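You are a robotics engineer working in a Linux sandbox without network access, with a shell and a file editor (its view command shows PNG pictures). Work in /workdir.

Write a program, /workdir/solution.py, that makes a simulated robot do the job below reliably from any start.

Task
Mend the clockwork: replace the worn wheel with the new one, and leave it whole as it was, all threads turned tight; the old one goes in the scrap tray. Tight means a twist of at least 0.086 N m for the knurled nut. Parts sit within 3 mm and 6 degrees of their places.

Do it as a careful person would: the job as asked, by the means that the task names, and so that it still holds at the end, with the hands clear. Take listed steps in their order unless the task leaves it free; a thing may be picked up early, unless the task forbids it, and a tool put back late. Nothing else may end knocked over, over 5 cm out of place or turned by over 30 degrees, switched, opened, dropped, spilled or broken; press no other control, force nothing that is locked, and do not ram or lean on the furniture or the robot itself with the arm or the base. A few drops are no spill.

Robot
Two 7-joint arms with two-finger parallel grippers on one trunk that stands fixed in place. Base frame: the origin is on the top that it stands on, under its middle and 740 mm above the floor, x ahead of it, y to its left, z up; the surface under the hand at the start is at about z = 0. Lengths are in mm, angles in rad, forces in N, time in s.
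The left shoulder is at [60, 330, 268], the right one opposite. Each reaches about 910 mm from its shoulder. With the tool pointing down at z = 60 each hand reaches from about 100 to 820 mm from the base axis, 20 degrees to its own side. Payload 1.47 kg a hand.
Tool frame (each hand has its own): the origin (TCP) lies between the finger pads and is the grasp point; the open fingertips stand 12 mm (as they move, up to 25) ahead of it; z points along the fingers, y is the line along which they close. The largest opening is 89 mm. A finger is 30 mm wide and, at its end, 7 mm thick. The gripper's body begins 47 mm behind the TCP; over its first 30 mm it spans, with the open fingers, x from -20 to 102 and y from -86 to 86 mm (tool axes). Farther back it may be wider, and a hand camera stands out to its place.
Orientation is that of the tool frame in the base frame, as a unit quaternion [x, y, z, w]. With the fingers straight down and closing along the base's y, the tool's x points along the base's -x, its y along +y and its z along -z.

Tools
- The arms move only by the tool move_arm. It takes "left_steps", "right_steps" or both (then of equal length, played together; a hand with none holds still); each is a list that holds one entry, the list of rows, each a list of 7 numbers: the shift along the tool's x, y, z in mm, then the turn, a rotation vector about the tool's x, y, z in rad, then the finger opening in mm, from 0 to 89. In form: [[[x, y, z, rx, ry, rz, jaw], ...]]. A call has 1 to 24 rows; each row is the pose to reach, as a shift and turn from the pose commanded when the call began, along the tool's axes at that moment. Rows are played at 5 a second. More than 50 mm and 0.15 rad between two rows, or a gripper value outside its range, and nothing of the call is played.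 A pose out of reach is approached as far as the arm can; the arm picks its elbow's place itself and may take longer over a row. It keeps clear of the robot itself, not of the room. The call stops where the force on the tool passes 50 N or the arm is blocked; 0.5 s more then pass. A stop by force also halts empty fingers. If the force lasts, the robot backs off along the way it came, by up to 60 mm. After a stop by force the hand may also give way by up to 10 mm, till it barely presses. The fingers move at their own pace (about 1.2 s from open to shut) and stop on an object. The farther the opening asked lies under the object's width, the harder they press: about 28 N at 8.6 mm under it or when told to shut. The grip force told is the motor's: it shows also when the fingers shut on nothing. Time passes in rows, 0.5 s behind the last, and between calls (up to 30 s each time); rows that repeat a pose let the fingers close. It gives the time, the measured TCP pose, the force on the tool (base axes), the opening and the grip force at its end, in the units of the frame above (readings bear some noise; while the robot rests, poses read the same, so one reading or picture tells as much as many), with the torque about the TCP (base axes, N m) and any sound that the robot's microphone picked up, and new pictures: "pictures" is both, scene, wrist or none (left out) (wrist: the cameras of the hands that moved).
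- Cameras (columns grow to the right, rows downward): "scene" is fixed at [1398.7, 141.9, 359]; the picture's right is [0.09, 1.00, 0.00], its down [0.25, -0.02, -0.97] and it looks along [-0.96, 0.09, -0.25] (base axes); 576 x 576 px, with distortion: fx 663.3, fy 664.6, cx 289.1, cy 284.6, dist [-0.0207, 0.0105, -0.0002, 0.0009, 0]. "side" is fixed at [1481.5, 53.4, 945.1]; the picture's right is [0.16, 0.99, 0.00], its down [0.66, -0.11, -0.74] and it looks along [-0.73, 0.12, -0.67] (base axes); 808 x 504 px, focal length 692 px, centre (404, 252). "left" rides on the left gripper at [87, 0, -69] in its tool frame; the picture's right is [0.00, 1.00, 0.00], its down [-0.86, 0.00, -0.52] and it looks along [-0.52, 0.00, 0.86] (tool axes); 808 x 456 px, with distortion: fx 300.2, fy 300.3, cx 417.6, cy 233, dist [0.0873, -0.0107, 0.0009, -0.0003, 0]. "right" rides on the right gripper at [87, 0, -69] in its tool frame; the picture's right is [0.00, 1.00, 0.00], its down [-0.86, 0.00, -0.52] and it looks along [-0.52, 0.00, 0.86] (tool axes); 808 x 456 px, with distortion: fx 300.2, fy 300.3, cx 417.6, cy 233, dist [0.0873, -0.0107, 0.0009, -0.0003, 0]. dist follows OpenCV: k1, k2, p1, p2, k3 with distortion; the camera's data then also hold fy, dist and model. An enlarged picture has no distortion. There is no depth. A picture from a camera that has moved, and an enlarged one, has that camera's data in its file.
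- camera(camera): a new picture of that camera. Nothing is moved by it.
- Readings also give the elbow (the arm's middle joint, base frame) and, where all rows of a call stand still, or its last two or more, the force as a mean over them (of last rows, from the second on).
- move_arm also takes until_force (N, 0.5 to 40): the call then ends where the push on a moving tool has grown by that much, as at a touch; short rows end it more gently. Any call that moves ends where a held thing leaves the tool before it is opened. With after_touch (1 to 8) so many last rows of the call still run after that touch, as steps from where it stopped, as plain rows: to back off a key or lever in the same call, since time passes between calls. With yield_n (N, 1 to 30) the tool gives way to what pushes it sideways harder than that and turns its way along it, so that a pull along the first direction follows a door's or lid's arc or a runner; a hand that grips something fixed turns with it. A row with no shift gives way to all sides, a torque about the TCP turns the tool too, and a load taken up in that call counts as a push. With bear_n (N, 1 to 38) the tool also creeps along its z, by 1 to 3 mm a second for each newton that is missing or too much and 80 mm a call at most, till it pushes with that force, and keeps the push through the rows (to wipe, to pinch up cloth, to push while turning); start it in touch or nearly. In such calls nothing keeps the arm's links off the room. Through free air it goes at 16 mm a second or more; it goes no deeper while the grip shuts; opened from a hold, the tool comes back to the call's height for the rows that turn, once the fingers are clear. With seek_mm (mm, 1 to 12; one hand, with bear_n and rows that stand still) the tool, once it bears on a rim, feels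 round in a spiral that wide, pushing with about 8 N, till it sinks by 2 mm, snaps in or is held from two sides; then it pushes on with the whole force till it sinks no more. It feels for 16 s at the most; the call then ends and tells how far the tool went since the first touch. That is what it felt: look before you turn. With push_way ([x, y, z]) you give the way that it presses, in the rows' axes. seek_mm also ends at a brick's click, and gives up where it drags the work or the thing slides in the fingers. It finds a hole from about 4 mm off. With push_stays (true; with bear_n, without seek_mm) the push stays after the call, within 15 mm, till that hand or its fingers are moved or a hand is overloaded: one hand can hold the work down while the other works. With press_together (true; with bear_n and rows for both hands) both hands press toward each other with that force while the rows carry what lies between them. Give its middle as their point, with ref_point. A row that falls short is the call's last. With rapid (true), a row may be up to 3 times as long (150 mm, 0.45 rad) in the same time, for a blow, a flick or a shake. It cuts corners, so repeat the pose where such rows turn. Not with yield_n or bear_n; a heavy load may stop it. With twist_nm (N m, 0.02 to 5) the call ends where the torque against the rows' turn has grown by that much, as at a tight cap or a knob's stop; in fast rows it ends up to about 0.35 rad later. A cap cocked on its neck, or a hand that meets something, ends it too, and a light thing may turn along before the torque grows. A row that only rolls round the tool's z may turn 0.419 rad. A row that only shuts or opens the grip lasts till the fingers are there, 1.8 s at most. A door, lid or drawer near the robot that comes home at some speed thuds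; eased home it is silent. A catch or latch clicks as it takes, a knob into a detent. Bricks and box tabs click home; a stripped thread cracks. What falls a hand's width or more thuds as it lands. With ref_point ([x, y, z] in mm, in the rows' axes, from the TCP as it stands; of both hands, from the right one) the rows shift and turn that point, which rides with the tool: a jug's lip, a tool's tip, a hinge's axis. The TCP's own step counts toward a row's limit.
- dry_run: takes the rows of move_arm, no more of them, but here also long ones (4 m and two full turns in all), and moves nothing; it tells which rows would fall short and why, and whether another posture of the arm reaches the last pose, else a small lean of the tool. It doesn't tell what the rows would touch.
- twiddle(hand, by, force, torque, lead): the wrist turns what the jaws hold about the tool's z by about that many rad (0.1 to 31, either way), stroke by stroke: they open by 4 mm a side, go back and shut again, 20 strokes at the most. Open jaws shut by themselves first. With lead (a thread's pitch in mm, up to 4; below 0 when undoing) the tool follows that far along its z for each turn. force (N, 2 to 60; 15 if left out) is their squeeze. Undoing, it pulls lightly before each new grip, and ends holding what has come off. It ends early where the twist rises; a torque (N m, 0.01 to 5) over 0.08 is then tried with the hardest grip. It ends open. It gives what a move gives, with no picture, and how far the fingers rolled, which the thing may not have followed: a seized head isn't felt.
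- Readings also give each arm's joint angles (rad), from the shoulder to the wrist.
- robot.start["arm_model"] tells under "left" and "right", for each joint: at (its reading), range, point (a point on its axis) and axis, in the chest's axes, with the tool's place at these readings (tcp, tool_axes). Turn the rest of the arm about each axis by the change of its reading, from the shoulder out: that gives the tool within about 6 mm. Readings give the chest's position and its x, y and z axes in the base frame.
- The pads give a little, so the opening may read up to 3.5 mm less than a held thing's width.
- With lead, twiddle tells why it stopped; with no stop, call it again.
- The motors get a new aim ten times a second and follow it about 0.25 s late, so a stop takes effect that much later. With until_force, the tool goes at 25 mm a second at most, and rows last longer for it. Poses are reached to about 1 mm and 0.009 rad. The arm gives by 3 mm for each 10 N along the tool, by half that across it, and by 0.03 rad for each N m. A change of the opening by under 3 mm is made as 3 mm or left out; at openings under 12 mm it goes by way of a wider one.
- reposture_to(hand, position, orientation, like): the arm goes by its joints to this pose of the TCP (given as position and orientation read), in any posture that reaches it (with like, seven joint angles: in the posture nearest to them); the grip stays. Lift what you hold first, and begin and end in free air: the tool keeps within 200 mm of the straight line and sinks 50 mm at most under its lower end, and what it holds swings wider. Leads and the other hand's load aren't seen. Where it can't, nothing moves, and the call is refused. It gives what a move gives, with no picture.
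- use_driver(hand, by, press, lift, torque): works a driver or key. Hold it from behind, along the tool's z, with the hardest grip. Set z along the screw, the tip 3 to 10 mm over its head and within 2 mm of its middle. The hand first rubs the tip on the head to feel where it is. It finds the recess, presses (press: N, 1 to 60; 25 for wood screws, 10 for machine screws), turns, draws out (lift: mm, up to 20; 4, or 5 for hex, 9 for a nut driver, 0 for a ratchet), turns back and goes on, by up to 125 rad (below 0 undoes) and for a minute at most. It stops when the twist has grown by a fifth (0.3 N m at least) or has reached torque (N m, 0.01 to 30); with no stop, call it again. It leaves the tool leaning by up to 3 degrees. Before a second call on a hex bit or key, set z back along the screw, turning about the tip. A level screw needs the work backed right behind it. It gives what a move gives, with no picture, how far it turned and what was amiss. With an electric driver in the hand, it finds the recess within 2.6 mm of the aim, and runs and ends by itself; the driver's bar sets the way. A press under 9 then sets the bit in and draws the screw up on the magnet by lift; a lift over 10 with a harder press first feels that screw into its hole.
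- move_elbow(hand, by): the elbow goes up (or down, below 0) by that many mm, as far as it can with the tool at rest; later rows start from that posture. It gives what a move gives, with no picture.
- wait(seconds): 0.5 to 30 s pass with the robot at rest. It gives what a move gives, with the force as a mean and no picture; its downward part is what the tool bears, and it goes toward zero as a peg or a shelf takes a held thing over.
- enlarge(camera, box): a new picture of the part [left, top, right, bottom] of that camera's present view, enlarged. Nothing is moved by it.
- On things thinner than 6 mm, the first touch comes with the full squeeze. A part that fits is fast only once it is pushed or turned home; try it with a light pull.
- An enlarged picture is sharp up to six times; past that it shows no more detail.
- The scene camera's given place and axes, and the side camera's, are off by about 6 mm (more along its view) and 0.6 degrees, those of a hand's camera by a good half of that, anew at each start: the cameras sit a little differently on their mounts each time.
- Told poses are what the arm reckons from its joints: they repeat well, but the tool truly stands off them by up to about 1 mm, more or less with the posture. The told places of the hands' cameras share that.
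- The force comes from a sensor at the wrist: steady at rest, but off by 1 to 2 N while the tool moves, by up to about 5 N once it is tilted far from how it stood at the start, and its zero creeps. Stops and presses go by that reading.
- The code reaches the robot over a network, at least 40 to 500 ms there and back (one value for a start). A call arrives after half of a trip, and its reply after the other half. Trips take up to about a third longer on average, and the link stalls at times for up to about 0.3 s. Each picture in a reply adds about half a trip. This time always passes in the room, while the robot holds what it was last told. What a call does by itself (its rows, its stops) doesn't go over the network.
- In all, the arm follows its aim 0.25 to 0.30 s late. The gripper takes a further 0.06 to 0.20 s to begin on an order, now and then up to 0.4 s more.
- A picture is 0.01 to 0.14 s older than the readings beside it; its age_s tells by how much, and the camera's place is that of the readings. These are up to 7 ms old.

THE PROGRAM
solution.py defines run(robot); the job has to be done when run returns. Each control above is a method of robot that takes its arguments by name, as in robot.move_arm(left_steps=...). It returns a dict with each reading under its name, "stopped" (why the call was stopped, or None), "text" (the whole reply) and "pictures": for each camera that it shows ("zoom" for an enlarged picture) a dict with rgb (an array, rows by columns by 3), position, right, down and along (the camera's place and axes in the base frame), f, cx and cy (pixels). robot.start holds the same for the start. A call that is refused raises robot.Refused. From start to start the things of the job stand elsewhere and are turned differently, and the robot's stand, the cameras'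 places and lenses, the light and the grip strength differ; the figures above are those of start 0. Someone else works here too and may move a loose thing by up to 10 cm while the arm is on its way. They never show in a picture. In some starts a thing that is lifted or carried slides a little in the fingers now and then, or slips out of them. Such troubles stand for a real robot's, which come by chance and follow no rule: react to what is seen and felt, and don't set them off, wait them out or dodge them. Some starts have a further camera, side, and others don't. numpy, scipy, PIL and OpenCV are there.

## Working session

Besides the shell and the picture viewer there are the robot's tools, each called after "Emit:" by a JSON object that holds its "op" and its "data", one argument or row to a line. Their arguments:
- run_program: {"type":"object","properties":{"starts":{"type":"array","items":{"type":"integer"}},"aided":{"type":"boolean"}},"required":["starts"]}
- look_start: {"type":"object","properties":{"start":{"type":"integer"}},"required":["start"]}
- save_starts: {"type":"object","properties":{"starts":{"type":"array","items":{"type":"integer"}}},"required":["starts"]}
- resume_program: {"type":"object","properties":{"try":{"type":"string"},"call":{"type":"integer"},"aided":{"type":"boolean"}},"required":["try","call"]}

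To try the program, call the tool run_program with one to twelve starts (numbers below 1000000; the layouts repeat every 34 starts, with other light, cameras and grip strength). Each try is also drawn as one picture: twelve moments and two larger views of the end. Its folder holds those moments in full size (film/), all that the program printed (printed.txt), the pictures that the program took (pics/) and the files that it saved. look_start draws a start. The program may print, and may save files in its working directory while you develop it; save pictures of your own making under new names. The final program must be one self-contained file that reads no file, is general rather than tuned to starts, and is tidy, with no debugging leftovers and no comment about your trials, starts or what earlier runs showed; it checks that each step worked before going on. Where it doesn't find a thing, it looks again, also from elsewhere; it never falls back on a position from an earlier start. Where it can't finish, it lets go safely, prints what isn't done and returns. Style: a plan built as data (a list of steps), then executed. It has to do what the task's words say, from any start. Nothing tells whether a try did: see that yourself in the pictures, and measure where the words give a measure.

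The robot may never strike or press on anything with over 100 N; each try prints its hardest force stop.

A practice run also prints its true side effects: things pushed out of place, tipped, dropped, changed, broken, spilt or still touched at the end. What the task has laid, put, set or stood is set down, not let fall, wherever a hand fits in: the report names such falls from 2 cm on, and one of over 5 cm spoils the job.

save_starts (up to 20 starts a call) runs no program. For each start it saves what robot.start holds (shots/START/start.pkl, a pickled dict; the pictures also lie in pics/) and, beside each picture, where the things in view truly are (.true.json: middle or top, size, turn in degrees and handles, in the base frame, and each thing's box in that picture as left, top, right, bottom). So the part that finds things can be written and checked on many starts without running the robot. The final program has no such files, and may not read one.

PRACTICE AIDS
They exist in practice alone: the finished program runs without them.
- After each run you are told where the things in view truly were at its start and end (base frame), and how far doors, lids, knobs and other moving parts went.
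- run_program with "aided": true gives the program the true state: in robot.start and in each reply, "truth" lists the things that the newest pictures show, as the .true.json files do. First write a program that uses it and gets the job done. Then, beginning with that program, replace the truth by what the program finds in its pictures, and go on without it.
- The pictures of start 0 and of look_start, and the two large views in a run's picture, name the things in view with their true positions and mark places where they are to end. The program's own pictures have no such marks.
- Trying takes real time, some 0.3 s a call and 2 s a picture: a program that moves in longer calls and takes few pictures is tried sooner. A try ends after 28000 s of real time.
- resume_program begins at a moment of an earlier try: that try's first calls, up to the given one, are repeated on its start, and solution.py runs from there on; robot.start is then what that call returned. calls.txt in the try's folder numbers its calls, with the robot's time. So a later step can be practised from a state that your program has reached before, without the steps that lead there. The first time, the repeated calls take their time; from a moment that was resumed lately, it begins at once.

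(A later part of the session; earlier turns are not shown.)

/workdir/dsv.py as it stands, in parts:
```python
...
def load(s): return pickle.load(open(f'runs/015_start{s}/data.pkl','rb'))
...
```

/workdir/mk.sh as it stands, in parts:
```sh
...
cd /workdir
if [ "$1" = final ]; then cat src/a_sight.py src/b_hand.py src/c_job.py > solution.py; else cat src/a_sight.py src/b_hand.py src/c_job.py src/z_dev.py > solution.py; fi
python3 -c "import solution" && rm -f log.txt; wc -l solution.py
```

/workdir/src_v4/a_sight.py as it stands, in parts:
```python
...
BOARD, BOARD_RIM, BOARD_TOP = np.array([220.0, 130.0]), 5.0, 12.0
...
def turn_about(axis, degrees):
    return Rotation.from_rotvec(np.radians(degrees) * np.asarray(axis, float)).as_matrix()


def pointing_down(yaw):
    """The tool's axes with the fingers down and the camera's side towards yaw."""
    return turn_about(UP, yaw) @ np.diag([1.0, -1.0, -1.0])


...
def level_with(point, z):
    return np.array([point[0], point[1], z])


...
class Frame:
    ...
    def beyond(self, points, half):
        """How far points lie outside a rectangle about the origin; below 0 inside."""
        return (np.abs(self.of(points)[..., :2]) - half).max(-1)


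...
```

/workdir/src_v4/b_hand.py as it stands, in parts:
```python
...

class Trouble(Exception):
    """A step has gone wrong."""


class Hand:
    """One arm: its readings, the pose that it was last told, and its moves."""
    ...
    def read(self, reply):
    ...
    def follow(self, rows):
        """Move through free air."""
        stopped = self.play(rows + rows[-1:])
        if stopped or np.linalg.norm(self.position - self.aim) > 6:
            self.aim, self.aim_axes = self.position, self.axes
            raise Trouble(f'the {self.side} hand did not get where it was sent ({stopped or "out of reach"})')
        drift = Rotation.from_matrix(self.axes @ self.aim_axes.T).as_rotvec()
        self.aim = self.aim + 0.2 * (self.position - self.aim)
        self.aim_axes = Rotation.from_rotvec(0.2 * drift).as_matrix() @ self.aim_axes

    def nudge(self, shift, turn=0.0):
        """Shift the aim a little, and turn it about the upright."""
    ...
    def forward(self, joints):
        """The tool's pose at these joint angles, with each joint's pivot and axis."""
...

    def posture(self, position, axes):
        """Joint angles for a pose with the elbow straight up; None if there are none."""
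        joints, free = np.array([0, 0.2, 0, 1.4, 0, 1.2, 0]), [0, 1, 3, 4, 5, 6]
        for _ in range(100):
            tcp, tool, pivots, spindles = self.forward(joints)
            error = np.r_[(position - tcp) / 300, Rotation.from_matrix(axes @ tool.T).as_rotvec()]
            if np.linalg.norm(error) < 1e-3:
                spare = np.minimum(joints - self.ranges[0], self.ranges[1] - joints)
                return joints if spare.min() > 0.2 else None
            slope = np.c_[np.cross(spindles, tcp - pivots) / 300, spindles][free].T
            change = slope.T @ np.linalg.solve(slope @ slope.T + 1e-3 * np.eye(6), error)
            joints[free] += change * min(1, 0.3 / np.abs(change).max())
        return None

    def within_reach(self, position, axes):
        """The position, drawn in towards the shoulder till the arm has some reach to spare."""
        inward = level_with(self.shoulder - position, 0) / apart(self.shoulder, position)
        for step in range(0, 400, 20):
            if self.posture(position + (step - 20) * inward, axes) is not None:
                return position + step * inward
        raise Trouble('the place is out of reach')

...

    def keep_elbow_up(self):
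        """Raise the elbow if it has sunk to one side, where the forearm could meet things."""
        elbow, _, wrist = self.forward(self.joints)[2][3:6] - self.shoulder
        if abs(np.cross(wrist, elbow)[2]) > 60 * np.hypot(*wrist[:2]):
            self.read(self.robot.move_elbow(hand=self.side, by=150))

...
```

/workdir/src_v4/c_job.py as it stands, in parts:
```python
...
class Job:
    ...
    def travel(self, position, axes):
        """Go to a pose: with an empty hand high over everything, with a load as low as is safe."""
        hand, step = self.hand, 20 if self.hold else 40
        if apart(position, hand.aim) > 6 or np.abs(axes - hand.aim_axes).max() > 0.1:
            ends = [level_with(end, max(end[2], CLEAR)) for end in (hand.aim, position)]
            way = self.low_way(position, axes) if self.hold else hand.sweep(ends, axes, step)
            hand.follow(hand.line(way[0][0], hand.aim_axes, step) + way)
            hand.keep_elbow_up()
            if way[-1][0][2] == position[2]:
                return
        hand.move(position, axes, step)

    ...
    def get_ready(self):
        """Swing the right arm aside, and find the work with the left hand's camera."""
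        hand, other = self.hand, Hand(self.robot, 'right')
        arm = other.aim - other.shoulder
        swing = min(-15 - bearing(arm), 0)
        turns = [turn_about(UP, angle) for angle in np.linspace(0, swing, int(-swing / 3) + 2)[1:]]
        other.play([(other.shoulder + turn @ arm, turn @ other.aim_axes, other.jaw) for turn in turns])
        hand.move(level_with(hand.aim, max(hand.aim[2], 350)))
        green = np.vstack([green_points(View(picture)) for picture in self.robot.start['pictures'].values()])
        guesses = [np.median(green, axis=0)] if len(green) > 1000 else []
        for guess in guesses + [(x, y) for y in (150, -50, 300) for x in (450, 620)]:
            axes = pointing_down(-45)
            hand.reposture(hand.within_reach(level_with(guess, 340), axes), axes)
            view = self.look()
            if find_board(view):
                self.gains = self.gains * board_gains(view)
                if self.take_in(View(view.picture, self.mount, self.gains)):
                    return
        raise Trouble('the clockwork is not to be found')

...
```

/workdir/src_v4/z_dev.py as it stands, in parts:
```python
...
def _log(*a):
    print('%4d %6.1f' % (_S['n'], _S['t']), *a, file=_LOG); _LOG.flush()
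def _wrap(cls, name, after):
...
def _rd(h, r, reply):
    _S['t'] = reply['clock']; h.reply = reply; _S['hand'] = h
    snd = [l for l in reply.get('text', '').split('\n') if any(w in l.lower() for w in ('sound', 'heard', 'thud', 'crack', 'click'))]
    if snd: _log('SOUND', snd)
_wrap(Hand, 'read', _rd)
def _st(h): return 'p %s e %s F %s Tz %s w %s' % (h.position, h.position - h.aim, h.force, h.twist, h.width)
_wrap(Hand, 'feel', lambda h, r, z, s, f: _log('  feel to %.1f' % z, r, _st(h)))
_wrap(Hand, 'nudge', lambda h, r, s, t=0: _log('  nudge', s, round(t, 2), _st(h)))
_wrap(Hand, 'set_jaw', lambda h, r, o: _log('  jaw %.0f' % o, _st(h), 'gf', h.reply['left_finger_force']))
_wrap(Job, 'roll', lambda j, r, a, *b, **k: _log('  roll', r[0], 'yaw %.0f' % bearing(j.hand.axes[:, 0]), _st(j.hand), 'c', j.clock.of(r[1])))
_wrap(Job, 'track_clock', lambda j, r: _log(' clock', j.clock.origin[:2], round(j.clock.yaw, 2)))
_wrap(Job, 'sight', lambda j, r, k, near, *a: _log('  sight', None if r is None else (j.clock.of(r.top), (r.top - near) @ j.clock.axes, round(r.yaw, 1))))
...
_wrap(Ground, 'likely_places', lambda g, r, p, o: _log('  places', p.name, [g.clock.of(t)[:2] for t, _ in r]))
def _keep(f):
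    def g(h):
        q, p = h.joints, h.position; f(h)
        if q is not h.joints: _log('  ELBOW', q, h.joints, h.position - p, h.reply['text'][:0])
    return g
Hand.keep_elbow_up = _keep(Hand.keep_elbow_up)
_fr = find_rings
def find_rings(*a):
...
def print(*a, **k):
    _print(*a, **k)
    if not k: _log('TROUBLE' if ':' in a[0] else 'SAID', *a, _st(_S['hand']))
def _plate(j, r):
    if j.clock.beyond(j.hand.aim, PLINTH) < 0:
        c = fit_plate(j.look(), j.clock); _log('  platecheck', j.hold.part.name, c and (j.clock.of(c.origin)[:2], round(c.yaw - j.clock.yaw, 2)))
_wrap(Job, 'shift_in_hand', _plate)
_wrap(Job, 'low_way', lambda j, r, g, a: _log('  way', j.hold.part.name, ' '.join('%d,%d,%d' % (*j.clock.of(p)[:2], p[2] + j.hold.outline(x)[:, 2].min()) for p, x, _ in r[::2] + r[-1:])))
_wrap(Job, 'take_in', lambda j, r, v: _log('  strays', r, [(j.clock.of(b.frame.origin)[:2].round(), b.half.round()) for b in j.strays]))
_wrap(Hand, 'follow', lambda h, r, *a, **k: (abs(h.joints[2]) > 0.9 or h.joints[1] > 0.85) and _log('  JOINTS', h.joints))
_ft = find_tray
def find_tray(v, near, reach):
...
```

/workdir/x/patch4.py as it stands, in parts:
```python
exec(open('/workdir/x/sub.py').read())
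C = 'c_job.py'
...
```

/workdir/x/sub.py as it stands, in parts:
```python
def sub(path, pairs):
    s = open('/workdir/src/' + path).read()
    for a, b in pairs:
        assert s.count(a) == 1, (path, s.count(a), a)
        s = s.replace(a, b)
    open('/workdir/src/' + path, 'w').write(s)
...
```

```bash
cd /workdir && for d in runs/031_*; do echo $d; grep -v strays $d/log.txt | cut -c1-260; done
```

```text
runs/031_start10
   5   10.2 leaf []
   7   16.2 at [0.223, 0.328, -0.215, 1.857, 0.082, 0.967, 0.754] [([346.0, 438.0], 41.0)]
   9   17.6 swivel 0 [ 0.03  0.32  0.    1.86 -0.    0.96  0.81] [0.026, 0.319, 0.003, 1.859, -0.003, 0.963, 0.813] dt 1.4 [-0.1  0.   0.2] None [([346.0, 438.0], 41.0)]
  11   19.1 swivel -0.3 [ 0.3   0.33 -0.3   1.86  0.12  0.97  0.73] [0.286, 0.332, -0.283, 1.859, 0.11, 0.969, 0.735] dt 1.5 [ 0.  -0.5 -0.3] None [([346.0, 438.0], 41.0)]
  13   20.5 swivel -0.6 [ 0.57  0.38 -0.6   1.85  0.25  0.99  0.64] [0.56, 0.377, -0.595, 1.855, 0.25, 0.986, 0.639] dt 1.4 [-0.5  0.5 -0.5] None [([346.0, 438.0], 41.0)]
  15   22.0 swivel -0.3 [ 0.3   0.33 -0.3   1.86  0.12  0.97  0.73] [0.29, 0.332, -0.288, 1.857, 0.11, 0.969, 0.733] dt 1.5 [ 0.  -0.4  0.2] None [([346.0, 438.0], 41.0)]
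  17   23.4 swivel 0 [ 0.03  0.32  0.    1.86 -0.    0.96  0.81] [0.028, 0.319, 0.002, 1.859, -0.003, 0.965, 0.812] dt 1.4 [-0.1  0.1  0.1] None [([346.0, 438.0], 41.0)]
  19   24.7 swivel 0.2 [-0.15  0.32  0.2   1.86 -0.08  0.96  0.86] [-0.14, 0.325, 0.187, 1.859, -0.075, 0.967, 0.862] dt 1.3 [-0.2  0.8 -0.1] None [([346.0, 438.0], 41.0)]
  21   26.0 swivel 0.4 [-0.33  0.34  0.4   1.86 -0.16  0.97  0.92] [-0.304, 0.342, 0.372, 1.857, -0.15, 0.972, 0.911] dt 1.3 [-0.3 -0.1 -0.3] None [([346.0, 438.0], 41.0)]
  23   27.4 swivel 0.6 [-0.5   0.38  0.6   1.85 -0.26  0.99  0.98] [-0.463, 0.37, 0.553, 1.855, -0.232, 0.983, 0.969] dt 1.4 [-0.5 -0.6 -0.5] None [([346.0, 438.0], 41.0)]
  25   28.7 swivel 0.8 [-0.67  0.44  0.8   1.85 -0.37  1.01  1.06] [-0.635, 0.422, 0.756, 1.847, -0.342, 1.007, 1.042] dt 1.3 [0.5 0.5 0.3] None [([346.0, 438.0], 41.0)]
  27   30.1 swivel 1.0 [-0.83  0.53  1.    1.84 -0.51  1.06  1.15] [-0.843, 0.545, 1.025, 1.833, -0.532, 1.07, 1.164] dt 1.4 [0.1 0.5 0.2] None [([346.0, 438.0], 41.0)]
  29   31.3 swivel 1.2 [-0.95  0.68  1.2   1.82 -0.7   1.15  1.27] [-0.918, 0.63, 1.141, 1.824, -0.639, 1.121, 1.232] dt 1.2 [-0.2  0.  -0.4] None [([346.0, 438.0], 41.0)]
  29   31.3 clock: 31.3
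left_position: [602.6, 314.0, 150.3]
left_orientation: [0.925, 0.38, -0.002, -0.001]
left_contact_force: [-0.1, -0.1, -0.1]
left_wrist_torque: [0.02, -0.01, -0.01]
left_width: 33.5
left_finger_force: 0.0
left_joint angles: [-0.918, 0.63, 1.141, 1.824, -0.639, 1.121, 1.232]
left_elbow: [213.9, 452.2, 491.9]
right_position: [593.1, -473.0, 269.4]
right_orientation: [0.489, 0.872, -0.001, 0.0]
right_contact_force: [-0.3, 0.1, 0.3]
right_wrist_torque: [0.0, -0.03, 0.0]
right_width: 88.8
right_finger_force: 0.1
right_joint angles: [0.042, 0.272, -0.354, 1.597, 0.096, 1.292, -2.445]
right_elbow: [187.1, -343.0, 537.1]
chest position: [0.2, -0.1, 268.1]
chest axes: [[1.0, 0.0, 0.0], [0.0, 1.0, 0.0], [0.0, 0.0, 1.0]]
runs/031_start2
   5   10.9 leaf [([358.0, 401.0], 39.0)]
   7   16.6 at [0.176, 0.435, -0.237, 1.709, 0.117, 1.019, 0.686] [([358.0, 401.0], 39.0)]
   9   17.8 swivel 0 [-0.03  0.42  0.    1.71  0.    1.01  0.76] [-0.023, 0.424, -0.003, 1.71, 0.002, 1.012, 0.761] dt 1.2 [ 0.3 -0.2 -0.1] None [([358.0, 401.0], 39.0)]
  11   19.0 swivel -0.3 [ 0.23  0.44 -0.3   1.71  0.15  1.02  0.66] [0.216, 0.442, -0.288, 1.707, 0.147, 1.023, 0.667] dt 1.2 [ 0.2  0.  -0.1] None [([358.0, 401.0], 39.0)]
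  13   20.2 swivel -0.6 [ 0.47  0.5  -0.6   1.7   0.32  1.05  0.56] [0.452, 0.49, -0.572, 1.7, 0.302, 1.049, 0.565] dt 1.2 [0.1 0.1 0.2] None [([358.0, 401.0], 39.0)]
  15   21.4 swivel -0.3 [ 0.23  0.44 -0.3   1.71  0.15  1.02  0.66] [0.227, 0.442, -0.3, 1.705, 0.15, 1.023, 0.663] dt 1.2 [0.2 0.2 0. ] None [([358.0, 401.0], 39.0)]
  17   22.6 swivel 0 [-0.03  0.42  0.    1.71  0.    1.01  0.76] [-0.021, 0.424, -0.009, 1.709, 0.007, 1.014, 0.756] dt 1.2 [0.3 0.3 0.2] None [([358.0, 401.0], 39.0)]
  19   23.8 swivel 0.2 [-0.2   0.43  0.2   1.71 -0.1   1.02  0.83] [-0.204, 0.433, 0.208, 1.709, -0.099, 1.016, 0.827] dt 1.2 [-0.3 -0.3 -0.6] None [([358.0, 401.0], 39.0)]
  21   24.9 swivel 0.4 [-0.37  0.45  0.4   1.71 -0.2   1.03  0.89] [-0.335, 0.45, 0.363, 1.707, -0.18, 1.025, 0.878] dt 1.1 [-0.1 -0.4 -0.4] None [([358.0, 401.0], 39.0)]
  23   26.0 swivel 0.6 [-0.53  0.5   0.6   1.7  -0.31  1.05  0.96] [-0.49, 0.485, 0.553, 1.702, -0.284, 1.042, 0.946] dt 1.1 [ 0.  -0.2 -0.5] None [([358.0, 401.0], 39.0)]
  25   27.1 swivel 0.8 [-0.68  0.56  0.8   1.69 -0.45  1.09  1.05] [-0.641, 0.543, 0.745, 1.695, -0.407, 1.073, 1.023] dt 1.1 [-0.2  0.1 -0.3] None [([358.0, 401.0], 39.0)]
  27   28.2 swivel 1.0 [-0.81  0.67  1.    1.68 -0.61  1.15  1.14] [-0.778, 0.634, 0.944, 1.682, -0.559, 1.126, 1.114] dt 1.1 [ 0.  -0.6 -0.2] None [([358.0, 401.0], 39.0)]
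  29   29.3 swivel 1.2 [-0.92  0.81  1.2   1.66 -0.79  1.25  1.24] [-0.892, 0.761, 1.14, 1.665, -0.731, 1.211, 1.211] dt 1.1 [-0.2 -0.1  1. ] None [([360.0, 406.0], 39.0)]
  29   29.3 clock: 29.3
left_position: [633.7, 345.2, 149.8]
left_orientation: [0.923, 0.384, -0.003, -0.001]
left_contact_force: [-0.2, 0.0, 0.3]
left_wrist_torque: [0.0, -0.04, 0.0]
left_width: 33.5
left_finger_force: 0.0
left_joint angles: [-0.892, 0.761, 1.14, 1.665, -0.731, 1.211, 1.211]
left_elbow: [234.0, 470.0, 465.1]
right_position: [545.2, -460.5, 327.6]
right_orientation: [0.531, 0.847, -0.001, 0.001]
right_contact_force: [0.2, 0.1, 0.2]
right_wrist_torque: [-0.02, 0.03, -0.01]
right_width: 88.8
right_finger_force: 0.0
right_joint angles: [0.124, 0.084, -0.405, 1.663, 0.031, 1.398, -2.307]
right_elbow: [134.9, -342.0, 556.1]
the left upper arm leant on something, up to 34 N
chest position: [0.1, -0.3, 267.7]
chest axes: [[1.0, 0.0, 0.0002], [0.0, 1.0, 0.0005], [-0.0002, -0.0005, 1.0]]
hardest press of base, trunk or arm so far: 34 N
runs/031_start22
   5    7.2 leaf [([330.0, 376.0], 45.0)]
   7   12.9 at [0.106, 0.075, -0.073, 2.19, 0.01, 0.88, 0.817] [([330.0, 376.0], 45.0)]
   9   14.1 swivel 0 [0.04 0.08 0.   2.19 0.   0.88 0.82] [0.106, 0.075, -0.072, 2.19, 0.009, 0.88, 0.815] dt 1.2 [ 0.1 -0.2  0.3] None [([330.0, 376.0], 45.0)]
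  11   15.4 swivel -0.3 [ 0.33  0.08 -0.3   2.19  0.03  0.88  0.8 ] [0.311, 0.079, -0.279, 2.19, 0.031, 0.881, 0.799] dt 1.3 [ 0.1 -0.3  0.3] None [([330.0, 376.0], 45.0)]
  13   16.6 swivel -0.6 [ 0.63  0.09 -0.6   2.19  0.07  0.88  0.77] [0.548, 0.087, -0.52, 2.19, 0.059, 0.881, 0.778] dt 1.2 [ 0.2 -0.1  0. ] None [([330.0, 376.0], 45.0)]
  15   17.9 swivel -0.3 [ 0.33  0.08 -0.3   2.19  0.03  0.88  0.8 ] [0.372, 0.08, -0.342, 2.19, 0.037, 0.88, 0.794] dt 1.3 [0.1 0.  0. ] None [([330.0, 376.0], 45.0)]
  17   19.2 swivel 0 [0.04 0.08 0.   2.19 0.   0.88 0.82] [0.113, 0.077, -0.079, 2.19, 0.01, 0.88, 0.815] dt 1.3 [0.1 0.  0. ] None [([330.0, 376.0], 45.0)]
  19   20.4 swivel 0.2 [-0.16  0.08  0.2   2.19 -0.02  0.88  0.84] [-0.094, 0.077, 0.131, 2.19, -0.01, 0.88, 0.831] dt 1.2 [ 0.1 -0.1 -0.1] None [([330.0, 376.0], 45.0)]
  21   21.6 swivel 0.4 [-0.36  0.08  0.4   2.19 -0.04  0.88  0.85] [-0.291, 0.08, 0.33, 2.19, -0.031, 0.88, 0.846] dt 1.2 [ 0.1  0.1 -0.1] None [([330.0, 376.0], 45.0)]
  23   22.7 swivel 0.6 [-0.55  0.09  0.6   2.19 -0.06  0.88  0.87] [-0.466, 0.087, 0.51, 2.19, -0.052, 0.88, 0.862] dt 1.1 [ 0.  -0.1 -0.1] None [([331.0, 377.0], 45.0)]
  25   24.0 swivel 0.8 [-0.75  0.11  0.8   2.19 -0.1   0.89  0.9 ] [-0.773, 0.11, 0.824, 2.19, -0.103, 0.883, 0.899] dt 1.3 [ 0.  -0.2 -0.1] None [([353.0, 394.0], 44.0)]
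  27   25.1 swivel 1.0 [-0.94  0.14  1.    2.19 -0.15  0.89  0.94] [-0.883, 0.127, 0.937, 2.189, -0.131, 0.885, 0.92] dt 1.1 [ 0.  -0.2 -0.1] None [([359.0, 400.0], 43.0)]
  29   26.2 swivel 1.2 [-1.13  0.2   1.2   2.18 -0.24  0.9   1.  ] [-1.075, 0.175, 1.14, 2.189, -0.202, 0.894, 0.974] dt 1.1 [-0.2  0.1 -0.1] None [([370.0, 413.0], 42.0)]
  29   26.2 clock: 26.2
left_position: [521.5, 313.4, 149.1]
left_orientation: [0.924, 0.383, -0.002, 0.0]
left_contact_force: [0.1, -0.2, -0.1]
left_wrist_torque: [0.04, 0.01, 0.01]
left_width: 34.0
left_finger_force: 0.0
left_joint angles: [-1.075, 0.175, 1.14, 2.189, -0.202, 0.894, 0.974]
left_elbow: [137.1, 371.2, 552.9]
right_position: [644.1, -486.8, 215.4]
right_orientation: [0.13, 0.992, 0.0, 0.0]
right_contact_force: [0.0, 0.2, 0.1]
right_wrist_torque: [-0.01, -0.01, 0.01]
right_width: 88.7
right_finger_force: 0.0
right_joint angles: [-0.925, 0.67, 0.953, 1.417, -0.548, 1.332, -2.827]
right_elbow: [218.0, -468.9, 479.2]
the left upper arm leant on something, up to 7 N
chest position: [-0.0, 0.2, 267.9]
chest axes: [[1.0, 0.0, 0.0], [0.0, 1.0, 0.0], [0.0, 0.0, 1.0]]
runs/031_start23
   5    6.3 leaf [([308.0, 328.0], 40.0)]
   7   12.1 at [0.271, 0.33, -0.255, 1.859, 0.099, 0.967, 0.756] [([308.0, 328.0], 40.0)]
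   9   13.4 swivel 0 [0.04 0.32 0.   1.86 0.   0.96 0.82] [0.042, 0.319, 0.0, 1.862, 0.0, 0.962, 0.824] dt 1.3 [-0.4 -0.3 -0.5] None [([308.0, 328.0], 40.0)]
  11   14.8 swivel -0.3 [ 0.31  0.33 -0.3   1.86  0.12  0.97  0.74] [0.302, 0.332, -0.291, 1.861, 0.115, 0.969, 0.744] dt 1.4 [ 0.   0.3 -0.1] None [([308.0, 328.0], 40.0)]
  13   16.1 swivel -0.6 [ 0.58  0.38 -0.6   1.86  0.25  0.99  0.65] [0.574, 0.38, -0.599, 1.854, 0.255, 0.99, 0.649] dt 1.3 [ 0.  -0.1 -0.6] None [([308.0, 328.0], 40.0)]
  15   17.5 swivel -0.3 [ 0.31  0.33 -0.3   1.86  0.12  0.97  0.74] [0.305, 0.335, -0.293, 1.855, 0.117, 0.972, 0.745] dt 1.4 [ 0.3 -0.4  0.1] None [([308.0, 328.0], 40.0)]
  17   18.9 swivel 0 [0.04 0.32 0.   1.86 0.   0.96 0.82] [0.037, 0.321, 0.005, 1.857, -0.002, 0.969, 0.826] dt 1.4 [ 0.1 -0.7  0.4] None [([308.0, 328.0], 40.0)]
  19   20.3 swivel 0.2 [-0.14  0.32  0.2   1.86 -0.08  0.96  0.88] [-0.108, 0.326, 0.164, 1.857, -0.063, 0.967, 0.867] dt 1.4 [ 0.1  0.1 -0.7] None [([313.0, 329.0], 41.0)]
  21   21.8 swivel 0.4 [-0.32  0.34  0.4   1.86 -0.16  0.97  0.93] [-0.288, 0.342, 0.365, 1.855, -0.145, 0.974, 0.923] dt 1.5 [-0.1  0.4 -0.3] None [([327.0, 330.0], 41.0)]
  23   23.0 swivel 0.6 [-0.49  0.38  0.6   1.86 -0.25  0.99  1.  ] [-0.452, 0.37, 0.552, 1.852, -0.229, 0.986, 0.981] dt 1.2 [-0.1 -0.3 -0.2] None [([337.0, 331.0], 42.0)]
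  25   24.2 swivel 0.8 [-0.66  0.44  0.8   1.85 -0.36  1.01  1.07] [-0.648, 0.431, 0.784, 1.847, -0.354, 1.012, 1.065] dt 1.2 [-0.2 -0.3  0. ] None [([343.0, 329.0], 42.0)]
  27   25.5 swivel 1.0 [-0.82  0.53  1.    1.84 -0.51  1.06  1.17] [-0.773, 0.501, 0.942, 1.84, -0.464, 1.047, 1.138] dt 1.3 [-0.3  0.2 -0.4] None [([343.0, 329.0], 42.0)]
  29   26.8 swivel 1.2 [-0.94  0.68  1.2   1.82 -0.69  1.15  1.28] [-0.955, 0.7, 1.225, 1.817, -0.721, 1.162, 1.299] dt 1.3 [0.  0.2 0.3] None [([343.0, 329.0], 42.0)]
  29   26.8 clock: 26.8
left_position: [602.1, 308.2, 150.6]
left_orientation: [0.924, 0.383, 0.0, 0.0]
left_contact_force: [-0.1, -0.2, -0.1]
left_wrist_torque: [0.02, -0.02, -0.02]
left_width: 34.0
left_finger_force: 0.1
left_joint angles: [-0.955, 0.7, 1.225, 1.817, -0.721, 1.162, 1.299]
left_elbow: [217.0, 467.1, 481.0]
right_position: [643.9, -486.2, 215.8]
right_orientation: [0.131, 0.991, -0.001, 0.0]
right_contact_force: [-0.1, 0.1, 0.0]
right_wrist_torque: [-0.02, -0.02, -0.01]
right_width: 88.8
right_finger_force: 0.0
right_joint angles: [-0.923, 0.667, 0.951, 1.419, -0.546, 1.332, -2.826]
right_elbow: [218.2, -468.1, 479.0]
chest position: [0.1, 0.2, 268.0]
chest axes: [[1.0, 0.0, 0.0], [0.0, 1.0, 0.0], [0.0, 0.0, 1.0]]
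```

```bash
cd /workdir && for s in 230 232; do echo == $s; grep -n "places new" runs/030_start$s/log.txt | head -1; sed -n '/STEP fit the new/,/ENTERED/p' runs/030_start$s/log.txt | grep -v "JOINTS\|nudge\|feel" | cut -c1-200 | head -32; done; grep -h "platecheck" runs/030_*/log.txt | awk '{print $3,$4,$5,($6=="None"||$5=="None")?"None":"ok"}' | sed 's/(array.*) //' | awk '{print $2,$NF}' | sort | uniq -c; grep -h traycheck runs/030_*/log.txt
```

```text
== 230
6:  18   32.6   places new wheel [array([-222.45,  -80.7 ])]
 181  383.2 STEP fit the new wheel
 183  385.9   strays True [(array([234., -17.]), array([16., 70.])), (array([-161., -121.]), array([24., 24.]))]
 185  390.5  clock [462.44 243.7 ] 45.2
 185  390.5   handiest 0 of 8 [-222.05  -80.68   55.5 ]
 187  393.4    rings 0.62
 187  393.4   sight (array([-222.48,  -84.61,   41.  ]), array([-0.42, -3.93,  0.  ]), 45.1)
 189  394.8    rings 0.39
 189  394.8   sight None
 189  394.8  pinpoint new wheel False [363.2  29.3  41. ]
 189  394.8 TROUBLE fit the new wheel: the new wheel does not stand where it stood p [366.1  26.2  96.1] e [ 0.33 -0.02  0.08] F [ 0.4 -0.1 -0.4] Tz 0.02 w 23.0
 192  399.1  clock [462.71 243.55] 45.23
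 194  400.3    rings 0.22
 194  400.3   sight None
 194  400.3  onpin new wheel None
 196  404.3   strays True [(array([234., -11.]), array([14., 62.])), (array([-223.,  -72.]), array([31., 35.])), (array([-161., -121.]), array([24., 24.]))]
 196  404.3   places new wheel [array([-222.79,  -80.49])]
 198  409.1   rest (array([-215.2 ,  -78.6 ,   27.74]), -118, 83)
 198  409.1   handiest 0 of 8 [-215.2  -78.6   67.5]
 200  414.2    rings 0.69
 200  414.2   sight (array([-216.57,  -84.31,   53.  ]), array([-1.37, -5.71,  0.  ]), 45.0)
 202  415.6    rings 0.66
 202  415.6   sight (array([-216.51,  -84.3 ,   53.  ]), array([0.06, 0.01, 0.  ]), 44.9)
 202  415.6  pinpoint new wheel True [370.06  30.48  53.  ]
 204  419.7   strays True [(array([234., -18.]), array([16., 71.])), (array([-160., -121.]), array([24., 23.])), (array([-208., -177.]), array([12., 12.]))]
 206  424.2  clock [462.78 243.31] 45.26
 206  424.2   handiest 0 of 8 [-216.44  -83.96   67.5 ]
 208  427.0    rings 0.70
 208  427.0   sight (array([-216.44,  -83.81,   53.  ]), array([-0.01,  0.15,  0.  ]), 45.3)
 210  428.5    rings 0.65
 210  428.5   sight (array([-216.48,  -83.93,   53.  ]), array([-0.04, -0.12,  0.  ]), 45.3)
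 210  428.5  pinpoint new wheel True [370.    30.47  53.  ]
 213  433.4   jaw 2 p [369.7  30.9  67.4] e [-0.34  0.36 -0.1 ] F [-0.1  0.3 -0.5] Tz 0.02 w 12.8 gf 27.4
== 232
6:  18   32.0   places new wheel [array([-220.07, -132.9 ]), array([-491.59,   74.92])]
 199  402.9 STEP fit the new wheel
 201  405.5   strays True [(array([-514.,   78.]), array([28., 29.])), (array([-224.,  -34.]), array([16., 19.])), (array([-160., -121.]), array([24., 24.])), (array([-206., -180.]), array([13., 12.])
 203  409.9  clock [463.24 315.32] 44.84
 203  409.9   handiest 0 of 8 [-220.06 -133.25   55.5 ]
 205  412.8    rings 0.64
 205  412.8   sight (array([-219.93, -136.44,   41.  ]), array([ 0.13, -3.19,  0.  ]), 44.9)
 207  414.1    rings 0.41
 207  414.1   sight None
 207  414.1  pinpoint new wheel False [401.14  65.67  41.  ]
 207  414.1 TROUBLE fit the new wheel: the new wheel does not stand where it stood p [403.5  63.2  96.3] e [ 0.02 -0.24  0.24] F [-0.5  0.   0. ] Tz -0.01 w 23.2
 210  418.2  clock [463.16 315.28] 44.82
 212  419.3    rings 0.22
 212  419.3   sight None
 212  419.3  onpin new wheel None
 214  423.2   strays True [(array([-514.,   78.]), array([28., 29.])), (array([-160., -122.]), array([24., 24.])), (array([-223., -124.]), array([31., 37.]))]
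 214  423.2   places new wheel [array([-220.05, -133.37]), array([-491.5 ,   74.51])]
 216  427.9   rest (array([-213.6 , -130.47,   27.86]), -97, 81)
 216  427.9   handiest 0 of 8 [-213.6  -130.47   67.5 ]
 218  432.9    rings 0.70
 218  432.9   sight (array([-214.06, -136.03,   53.  ]), array([-0.46, -5.57,  0.  ]), 44.8)
 220  434.2    rings 0.68
 220  434.2   sight (array([-214.29, -136.02,   53.  ]), array([-0.23,  0.01, -0.  ]), 44.7)
 220  434.2  pinpoint new wheel True [407.06  67.75  53.  ]
 222  438.1   strays True [(array([-514.,   78.]), array([28., 29.])), (array([-223.,  -34.]), array([15., 19.])), (array([-160., -122.]), array([24., 24.])), (array([-206., -179.]), array([12., 12.])
 224  442.5  clock [463.12 315.01] 44.84
 224  442.5   handiest 0 of 8 [-214.11 -135.78   67.5 ]
 226  445.4    rings 0.71
 226  445.4   sight (array([-213.68, -135.78,   53.  ]), array([0.43, 0.  , 0.  ]), 44.9)
 228  446.7    rings 0.69
 228  446.7   sight (array([-214.26, -135.81,   53.  ]), array([-0.58, -0.03,  0.  ]), 44.9)
 228  446.7  pinpoint new wheel True [406.97  67.62  53.  ]
 231  451.2   jaw 2 p [406.6  67.7  67.5] e [-0.38  0.06  0.  ] F [-0.4  0.2  0.3] Tz 0.0 w 12.8 gf 25.2
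      8 bridge None
      6 bridge ok
     12 escape ok
     14 far None
      1 far ok
     15 near ok
     15 new ok
 174  406.6   traycheck [ 2.35 -0.31]
 174  409.6   traycheck [1.62 3.03]
 176  400.9   traycheck [1.36 3.31]
 175  380.1   traycheck [2.59 1.4 ]
 174  435.7   traycheck [3.29 1.52]
 173  368.3   traycheck [3.09 1.15]
 175  419.8   traycheck [2.58 0.11]
 175  370.3   traycheck [2.21 1.82]
 178  414.9   traycheck [2.72 1.24]
 175  371.8   traycheck [3.59 1.52]
 175  401.3   traycheck [3.03 0.37]
 193  391.7   traycheck [2.7  1.76]
```

```bash
cd /workdir && sed -n 420,760p src/a_sight.py
```

```text
    chart = Chart(view, Frame(near), near[2], (reach + max(radii) + 1,) * 2, 0.2)
    shade = cv2.GaussianBlur(np.log(chart.colours.rgb + 25), (0, 0), 1.0)
    along_v, along_u = np.gradient(shade, axis=(0, 1))
    slope = along_u + 1j * along_v
    edges = (slope ** 2).sum(-1) / ((np.abs(slope) ** 2).sum(-1) + 0.06 ** 2)
    u, v = chart.grid(max(radii) + 0.6)
    rings = [np.exp(-0.5 * ((np.hypot(u, v) - radius) / chart.res) ** 2) for radius in radii]
    kernel = np.mean([ring / ring.sum() for ring in rings], axis=0) * np.exp(2j * np.arctan2(v, u))
    return chart.peak(chart.match(edges.real, kernel.real) + chart.match(edges.imag, kernel.imag))


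def fit_mount(sightings, clock):
    """The camera's true seat on the hand, from the jewels as seen in several views."""
    def misfit(x):
        bridge = Frame(x[6:8], x[8])
        gaps = [view.remount(x[:6]).on_plane(pixels, JEWEL_TOP) - bridge.at(along, 0.0, JEWEL_TOP)
                for view, pixels, along in sightings]
        return np.r_[np.vstack(gaps).ravel(), x[:3] / 30, x[3:6] / 0.05]

    fit = least_squares(misfit, np.r_[np.zeros(6), clock.origin[:2], clock.yaw], x_scale='jac')
    return (fit.x[:6], Frame(fit.x[6:8], fit.x[8])) if np.abs(fit.fun).max() < 1.0 else None


class Silhouette:
    """Finds how a round part rests, by fitting its outline to the colours of a picture."""
    GRAIN = 0.7  # mm to a pixel
    RIM = 5.3  # the width of a wheel's rim
    BLANK, BODY, PINION, FRINGE = (0, 0, 0), (255, 0, 0), (0, 255, 0), (0, 0, 255)

    def __init__(self, view, kind, near, level, fingers, others):
        self.view, self.kind, self.near, self.level = view, kind, near, level
        self.scale = np.linalg.norm(near - view.eye) / view.lens[0, 0] / self.GRAIN
        colours = Colours(cv2.resize(view.rgb, None, fx=self.scale, fy=self.scale,
                                     interpolation=cv2.INTER_AREA))
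        own = getattr(colours, kind.colour) * 1.0
        bare = (colours.green | colours.wood | colours.crimson) * (1 - own)
        body = own - 0.7 * bare - 0.3 * (1 - own)
        pinion = colours.grey - 0.3 * bare - 0.5 * own
        self.evidence = np.dstack([body, pinion, -own]).astype(np.float32)
        self.evidence[colours.glare] = 1, 1, -1
        pixels = np.dstack(np.indices(own.shape)[::-1]) / self.scale
        shared = view.taken_by(others, view.on_plane(pixels, level)).reshape(own.shape)
        self.trust = np.where(shared, 0.3, 1).astype(np.float32)
        for finger in fingers:
            self.paint(self.trust, finger, 0)
        self.evidence *= self.trust[..., None]

    def resting(self, x, y, heading, rise):
        rest = Rest(self.kind, np.array([x, y, 0.0]), heading, rise)
        rest.waist[2] = self.level - self.kind.outline(rest.top, rest.up)[..., 2].min()
        return rest

    def paint(self, layers, points, colour):
        pixels = (self.view.pixels(points.reshape(-1, 3)) + 0.5) * self.scale - 0.5
        cv2.fillConvexPoly(layers, cv2.convexHull((16 * pixels).astype(np.int32)), colour, cv2.LINE_AA, 4)
        return layers

    def draw(self, rest):
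        """Three layers: where its body should show, its pinion, and a fringe free of its colour."""
        sections = self.kind.outline(rest.top, rest.up)
        spokes = sections - sections.mean(2, keepdims=True)
        spokes /= np.linalg.norm(spokes, axis=-1, keepdims=True)
        layers = np.zeros(self.evidence.shape, np.uint8)
        for section in sections + 4 * spokes:
            self.paint(layers, section, self.FRINGE)
        from_below = (self.view.eye - rest.top) @ rest.up < 0
        for index in sorted(range(len(sections)), reverse=not from_below):
            section, behind = sections[index], layers * np.uint8([1, 1, 0])
            self.paint(layers, section, self.PINION if index == 2 else self.BODY)
            if self.kind is NUT:  # a lying nut's faces only mirror the ground
                self.paint(layers, section[int(from_below)], self.BLANK)
            elif index == 1:
                inside = (section - self.RIM * spokes[1]).mean(0)
                gap = self.paint(np.zeros(layers.shape[:2], np.uint8), inside, 255) > 127
                layers[gap] = behind[gap]
        return layers.astype(np.float32) / 255

    def misfit(self, guess):
        return -(self.draw(self.resting(*guess)) * self.evidence).sum()

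    def slide(self, heading, rise, reach):
        """Where the part fits best if it is turned this way."""
        rest, pad = self.resting(*self.near[:2], heading, rise), int(reach / self.GRAIN)
        layers = self.draw(rest)
        x, y, width, height = cv2.boundingRect(layers.any(-1).astype(np.uint8))
        padded = np.pad(self.evidence, ((pad, pad), (pad, pad), (0, 0)))
        match = cv2.matchTemplate(padded[y:y + height + 2 * pad, x:x + width + 2 * pad],
                                  layers[y:y + height, x:x + width], cv2.TM_CCORR)
        shift = (np.array(cv2.minMaxLoc(match)[3]) - pad) / self.scale
        place = self.view.on_plane(self.view.pixels(rest.waist) + shift, rest.waist[2])[0]
        return np.r_[place[:2], heading, rise]

    def standing_nut(self):
        """The rest of a nut whose hole faces up; None if there is none."""
        near = level_with(self.near, self.level + NUT.height)
        top, score = find_rings(self.view, near, NUT.rings, 20)
        if score < 0.7:
            return None
        upside_down = find_rings(self.view, top, (COLLAR,), 1)[1] > 0.35
        return self.resting(*top[:2], 0, -90 if upside_down else 90)

    def fit(self, like=None):
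        """The part's rest, turned much like the one given or any way; None if it isn't there."""
        if self.kind is NUT and not (like and like.rise == 0):
            standing = self.standing_nut()
            if standing:
                return standing
        rises = (0,) if self.kind is NUT else (85, 25, -50, -85)
        ways = [(heading, rise) for rise in rises for heading in range(0, 360, 30 if abs(rise) < 80 else 360)]
        ways, reach = ([(like.heading, like.rise)], 20) if like else (ways, 35)
        guesses = sorted((self.slide(*way, reach) for way in ways), key=self.misfit)[:3]
        steps = np.vstack([np.zeros(4), np.diag([2, 2, 12, 0 if self.kind is NUT else 10])])
        best = min((minimize(self.misfit, guess, method='Nelder-Mead',
                             options={'initial_simplex': guess + steps, 'xatol': 0.3, 'fatol': 1})
                    for guess in guesses), key=lambda fit: fit.fun)
        rest = self.resting(*best.x)
        if -best.fun <= (self.draw(rest)[..., :2].sum(-1) * (0.15 + 0.2 * self.trust)).sum():
            return None
        return replace(rest, heading=bearing(rest.up), rise=np.degrees(np.arcsin(rest.up[2])))


class Ground:
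    """The table about the clockwork, as one wide picture shows it."""
    EXTENT = (420, 180)

    def __init__(self, view, board, clock):
        self.view, self.board, self.clock = view, board, clock
        self.frame = Frame(clock.at(-110, -85, 0), clock.yaw)
        self.low = Chart(view, self.frame, BOARD_TOP / 2, self.EXTENT, 2.0)
        low, high = self.low.colours, Chart(view, self.frame, TRAY_RIM, self.EXTENT, 2.0).colours
        edge = board.beyond(self.low.points, BOARD)
        table = (edge > 4) & low.wood
        table &= low.light > 0.45 * np.median(low.light[table])
        bare = (table | (edge < -BOARD_RIM) & low.green) & ~high.brass & ~high.crimson
        self.cluttered = cv2.morphologyEx((~bare).astype(np.uint8), cv2.MORPH_OPEN, np.ones((2, 2)))
        self.cluttered[clock.beyond(self.low.points, PLINTH) < 2] = 1

    def level(self, point):
        return BOARD_TOP if self.board.beyond(point, BOARD) < 0 else 0.0

    def free_spots(self, room, turn, shoulder):
        """Handy places with a bare rectangle about them, off the table's edge and the clockwork's front."""
        u, v = self.low.grid(np.hypot(*room))
        box = Frame((0, 0), turn).beyond(np.dstack([u, v, 0 * u]), room) < 0
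        bare = self.low.match(1 - self.cluttered, box) > box.sum() - 0.5
        points = self.low.points[::3, ::3][bare[::3, ::3]]
        u, v, _ = self.clock.of(points).T
        reach = np.linalg.norm(points[:, :2] - shoulder[:2], axis=1)
        handy = (v > -155) & (v < 0) & ((v < -130) | (np.abs(u) > 155))
        handy &= (reach > 280) & (reach < 660) & (np.linalg.norm(points, axis=1) > 240)
        return [level_with(point, self.level(point)) for point in points[handy]]

    def strays(self, known):
        """The room taken by whatever stands about besides the known things."""
        unknown = self.cluttered * ~self.view.taken_by(known, self.low.points)
        thick = (cv2.blur(unknown * 1.0, (15, 15)) > 0.6).astype(np.uint8)
        contours = cv2.findContours(thick, cv2.RETR_EXTERNAL, cv2.CHAIN_APPROX_SIMPLE)[0]
        patches = [self.low.points[contour[:, 0, 1], contour[:, 0, 0], :2] for contour in contours]
        boxes = [cv2.minAreaRect(patch.astype(np.float32)) for patch in patches]
        return [Block(Frame(centre, turn), np.array(size) / 2 + 12, TALLEST)
                for centre, size, turn in boxes if max(size) < 250]

    def likely_places(self, part, others):
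        """The top and yaw of whatever looks like this part, the likeliest first."""
        kind = part.kind
        if kind is BRIDGE:
            near = level_with(self.board.origin, kind.height + BOARD_TOP / 2)
            jewels = find_jewels(self.view, near, part.yaw, 500)
            if jewels is None:
                return []
            first, last = self.view.on_plane(jewels[0][[0, -1]], near[2])
            middle = (first + last) / 2
            return [(level_with(middle, self.level(middle) + kind.height), bearing(last - first))]
        chart = Chart(self.view, self.frame, kind.radius + BOARD_TOP / 2, self.EXTENT, 1.0)
        radius = np.hypot(*chart.grid(kind.radius + 10))
        disc, around = radius < kind.radius, (radius > kind.radius + 4) & (radius < kind.radius + 10)
        colours = chart.colours
        evidence = np.maximum(getattr(colours, kind.colour) | colours.glare, 0.5 * colours.grey)
        evidence[self.view.taken_by(others, chart.points)] = 0
        score = chart.match(evidence, disc / disc.sum() - 1.5 * around / around.sum())
        places = []
        while len(places) < 3:
            place, best = chart.peak(score)
            if best < 0.15:
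                break
            places.append((level_with(place, self.level(place) + kind.height), self.clock.yaw))
            score[np.linalg.norm(chart.points - place, axis=-1) < 2 * kind.radius] = 0
        return places
```

```bash
cd /workdir && cat x/sub.py && cat > x/patch5.py <<'E'
exec(open('/workdir/x/sub.py').read())
B, C, A, Z = 'src/b_hand.py', 'src/c_job.py', 'src/a_sight.py', 'src/z_dev.py'
sub(B, [
('''class Trouble(Exception):''', '''SWIVEL = -0.3  # rad at the third joint: the elbow is up, and the shoulder's housing off the leaflet


class Trouble(Exception):'''),
('''        self.aim_axes = Rotation.from_rotvec(0.2 * drift).as_matrix() @ self.aim_axes
''', '''        self.aim_axes = Rotation.from_rotvec(0.2 * drift).as_matrix() @ self.aim_axes
        self.mind_elbow()
'''),
('''    def posture(self, position, axes):
        """Joint angles for a pose with the elbow straight up; None if there are none."""
        joints, free = np.array([0, 0.2, 0, 1.4, 0, 1.2, 0]), [0, 1, 3, 4, 5, 6]
''', '''    def posture(self, position, axes, like=(0, 0.2, SWIVEL, 1.4, 0, 1.2, 0)):
        """Joint angles for a pose, near to the ones given and with the same third; None if there are none."""
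        joints, free = np.array(like), [0, 1, 3, 4, 5, 6]
'''),
])
s = open(B).read()
i = s.index('    def keep_elbow_up')
s = s[:i] + '''    def mind_elbow(self):
        """Bring the elbow back if it has strayed, in steps so small that the tool stays put."""
        for _ in range(8):
            like, astray = list(self.joints), self.joints[2] - SWIVEL
            like[2] -= np.clip(astray, -0.4, 0.4)
            joints = self.posture(self.aim, self.aim_axes, like) if abs(astray) > 0.2 else None
            if joints is None:
                return
            self.reposture(self.aim, self.aim_axes, joints)

    def reposture(self, position, axes, joints):
        """Go to a pose by the joints, ending near these angles."""
        self.read(self.robot.reposture_to(hand=self.side, position=position.tolist(), like=joints.tolist(),
                                          orientation=Rotation.from_matrix(axes).as_quat().tolist()))
        self.aim, self.aim_axes = position, axes
'''
open(B, 'w').write(s)
sub(C, [
('''            hand.keep_elbow_up()
''', ''),
('''            hand.reposture(hand.within_reach(level_with(guess, 340), axes), axes)
''', '''            position = hand.within_reach(level_with(guess, 340), axes)
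            hand.reposture(position, axes, hand.posture(position, axes))
'''),
])
sub(A, [("return BOARD_TOP if self.board.beyond(point, BOARD) < 0 else 0.0", "return BOARD_TOP if self.board.beyond(point, BOARD) < 4 else 0.0")])
z = open(Z).read()
i, k = z.index('def _keep(f):'), z.index('_fr = find_rings')
z = z[:i] + '''_rp = Hand.reposture
def _repost(h, p, a, q):
    q0, t0 = h.joints, _S['t']; _rp(h, p, a, q)
    _log('  ELBOW', np.array(q0[:3]), np.array(h.joints[:3]), h.position - p, 'dt %.1f' % (_S['t'] - t0), h.reply['stopped'] or '')
Hand.reposture = _repost
''' + z[k:]
i, k = z.index('def _plate(j, r):'), z.index("_wrap(Job, 'low_way'")
z = z[:i] + z[k:]
z = z.replace("""_wrap(Hand, 'follow', lambda h, r, *a, **k: (abs(h.joints[2]) > 0.9 or h.joints[1] > 0.85) and _log('  JOINTS', h.joints))\n""", "")
z = z.replace("""    if snd: _log('SOUND', snd)
""", """    if snd: _log('SOUND', snd)
    snd = [l for l in reply.get('text', '').split('\\n') if 'leant' in l or 'hardest' in l and l != _S.get('hard')]
    for l in snd:
        if 'hardest' in l: _S['hard'] = l
    if snd: _log('STOP-LEANT', snd, h.joints)
    if h.side == 'left' and _S['n'] > 4 and (abs(h.joints[2] - SWIVEL) > 0.45 or h.joints[1] > 0.95 or h.joints[0] < 0.05): _log('  JOINTS', h.joints, h.position)
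""")
open(Z, 'w').write(z)
E
python3 x/patch5.py && ./mk.sh && python3 - <<'E'
import pickle, numpy as np, types
import solution as S
st=pickle.load(open('shots/23/start.pkl','rb'))
h=S.Hand(types.SimpleNamespace(start=st),'left')
for p,a in (((600,310,140),S.pointing_down(45)),((790,258,60),S.pointing_down(0)),((290,-80,35),S.pointing_down(-135)@S.turn_about((0,1,0),60)),((400,180,120),S.pointing_down(45))):
    p=np.array(p,float); q=h.posture(p,a)
    for s0 in (0.5,0.1,-0.7):
        l=q.copy(); l[2]=s0; q0=h.posture(p,a,l)
        if q0 is None: print('none'); continue
        l=q0.copy(); l[2]-=np.clip(s0+0.3,-.4,.4); q1=h.posture(p,a,l)
        d=h.forward((q0+q1)/2)[0]-p
        print(p,s0,q0,d)
E
rm -f log.txt
```

```text
def sub(path, pairs):
    s = open('/workdir/src/' + path).read()
    for a, b in pairs:
        assert s.count(a) == 1, (path, s.count(a), a)
        s = s.replace(a, b)
    open('/workdir/src/' + path, 'w').write(s)
def method(path, name, new):
    """replace one method (4-space indent) by new text"""
    import re
    s = open('/workdir/src/' + path).read()
    m = re.search(r'^    def %s\(.*?(?=^    def |^    # [A-Z]|^\S|^    @)' % name, s, re.S | re.M)
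    assert m, name
    tail = '\n\n' if s[m.end()] != ' ' else '\n'
    s = s[:m.start()] + (new.strip('\n') + '\n' + tail if new else '') + s[m.end():]
    open('/workdir/src/' + path, 'w').write(s)Traceback (most recent call last):
  File "/workdir/x/patch5.py", line 3, in <module>
    sub(B, [
    ~~~^^^^^
    ('''class Trouble(Exception):''', '''SWIVEL = -0.3  # rad at the third joint: the elbow is up, and the shoulder's housing off the leaflet
    ^^^^^^^^^^^^^^^^^^^^^^^^^^^^^^^^^^^^^^^^^^^^^^^^^^^^^^^^^^^^^^^^^^^^^^^^^^^^^^^^^^^^^^^^^^^^^^^^^^^^^^^^^^^^^^^^^^^^^^^^^^^^^^^^^^^^^^^^^
    ...<13 lines>...
    '''),
    ^^^^^
    ])
    ^^
  File "<string>", line 2, in sub
FileNotFoundError: [Errno 2] No such file or directory: '/workdir/src/src/b_hand.py'
```

```bash
cd /workdir && sed -i "s#^B, C, A, Z = .*#import os; os.chdir('/workdir/src'); B, C, A, Z = 'b_hand.py', 'c_job.py', 'a_sight.py', 'z_dev.py'#" x/patch5.py && python3 x/patch5.py && ./mk.sh && python3 - <<'E'
import pickle, numpy as np, types
import solution as S
st=pickle.load(open('shots/23/start.pkl','rb'))
h=S.Hand(types.SimpleNamespace(start=st),'left')
for p,a in (((600,310,140),S.pointing_down(45)),((770,258,60),S.pointing_down(0)),((290,-80,35),S.pointing_down(-135)@S.turn_about((0,1,0),60)),((400,180,120),S.pointing_down(45))):
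    p=np.array(p,float); q=h.posture(p,a)
    for s0 in (0.5,0.1,-0.7):
        l=q.copy(); l[2]=s0; q0=h.posture(p,a,l)
        if q0 is None: print('none'); continue
        l=q0.copy(); l[2]-=np.clip(s0+0.3,-.4,.4); q1=h.posture(p,a,l)
        d=h.forward((q0+q1)/2)[0]-p
        print(p,s0,q0,d)
E
rm -f log.txt
```

```text
1554 solution.py
[600. 310. 140.] 0.5 [-0.41  0.37  0.5   1.88 -0.21  0.95  0.97] [-1.3  -0.18 -3.68]
[600. 310. 140.] 0.1 [-0.05  0.33  0.1   1.89 -0.04  0.93  0.85] [-1.15  0.11 -3.24]
[600. 310. 140.] -0.7 [ 0.66  0.41 -0.7   1.88  0.32  0.97  0.61] [-1.68  0.63 -4.66]
[770. 258.  60.] 0.5 [-0.09  1.19  0.5   0.74 -0.48  1.29  0.25] [-3.04 -1.85 -4.88]
[770. 258.  60.] 0.1 [ 0.06  1.14  0.1   0.76 -0.1   1.25  0.13] [-2.97  0.99 -5.17]
[770. 258.  60.] -0.7 [ 0.35  1.23 -0.7   0.73  0.68  1.34 -0.1 ] [-2.4   3.45 -4.46]
[290. -80.  35.] 0.5 [ 0.19  0.62  0.5   2.15  1.    0.94 -2.54] [-3.02  2.75 -5.64]
[290. -80.  35.] 0.1 [ 0.57  0.56  0.1   2.13  1.18  1.12 -2.63] [-2.13  2.03 -4.29]
[290. -80.  35.] -0.7 [ 1.29  0.7  -0.7   2.11  1.47  1.51 -2.71] [-2.12  2.59 -5.32]
[400. 180. 120.] 0.5 [-0.08 -0.18  0.5   2.55  0.12  0.75  1.11] [ 0.27 -0.33  1.39]
[400. 180. 120.] 0.1 [ 0.32 -0.16  0.1   2.55  0.02  0.75  1.18] [ 0.36 -0.1   1.19]
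[400. 180. 120.] -0.7 [ 1.11 -0.2  -0.7   2.55 -0.19  0.76  1.35] [0.64 0.06 1.87]
```

```bash
cd /workdir && sed -i 's/like\[2\] -= np.clip(astray, -0.4, 0.4)/like[2] -= np.clip(astray, -0.3, 0.3)/; /def mind_elbow/,/range/ s/range(8)/range(10)/' src/b_hand.py && ./mk.sh && grep -n -A10 "def mind_elbow" solution.py; cat lg.sh
```

```text
1554 solution.py
762:    def mind_elbow(self):
763-        """Bring the elbow back if it has strayed, in steps so small that the tool stays put."""
764-        for _ in range(10):
765-            like, astray = list(self.joints), self.joints[2] - SWIVEL
766-            like[2] -= np.clip(astray, -0.3, 0.3)
767-            joints = self.posture(self.aim, self.aim_axes, like) if abs(astray) > 0.2 else None
768-            if joints is None:
769-                return
770-            self.reposture(self.aim, self.aim_axes, joints)
771-
772-    def reposture(self, position, axes, joints):
#!/bin/bash
# lg.sh runprefix [pattern]
for d in runs/$1*; do echo "== $d $(tail -1 $d/calls.txt)"; grep -E "${2:-TROUBLE|STOP|SOUND|JOINTS|False \[|inhand}" $d/log.txt | sed 's/array//g; s/np.float64//g; s/  */ /g' | cut -c1-${3:-170}; done
```

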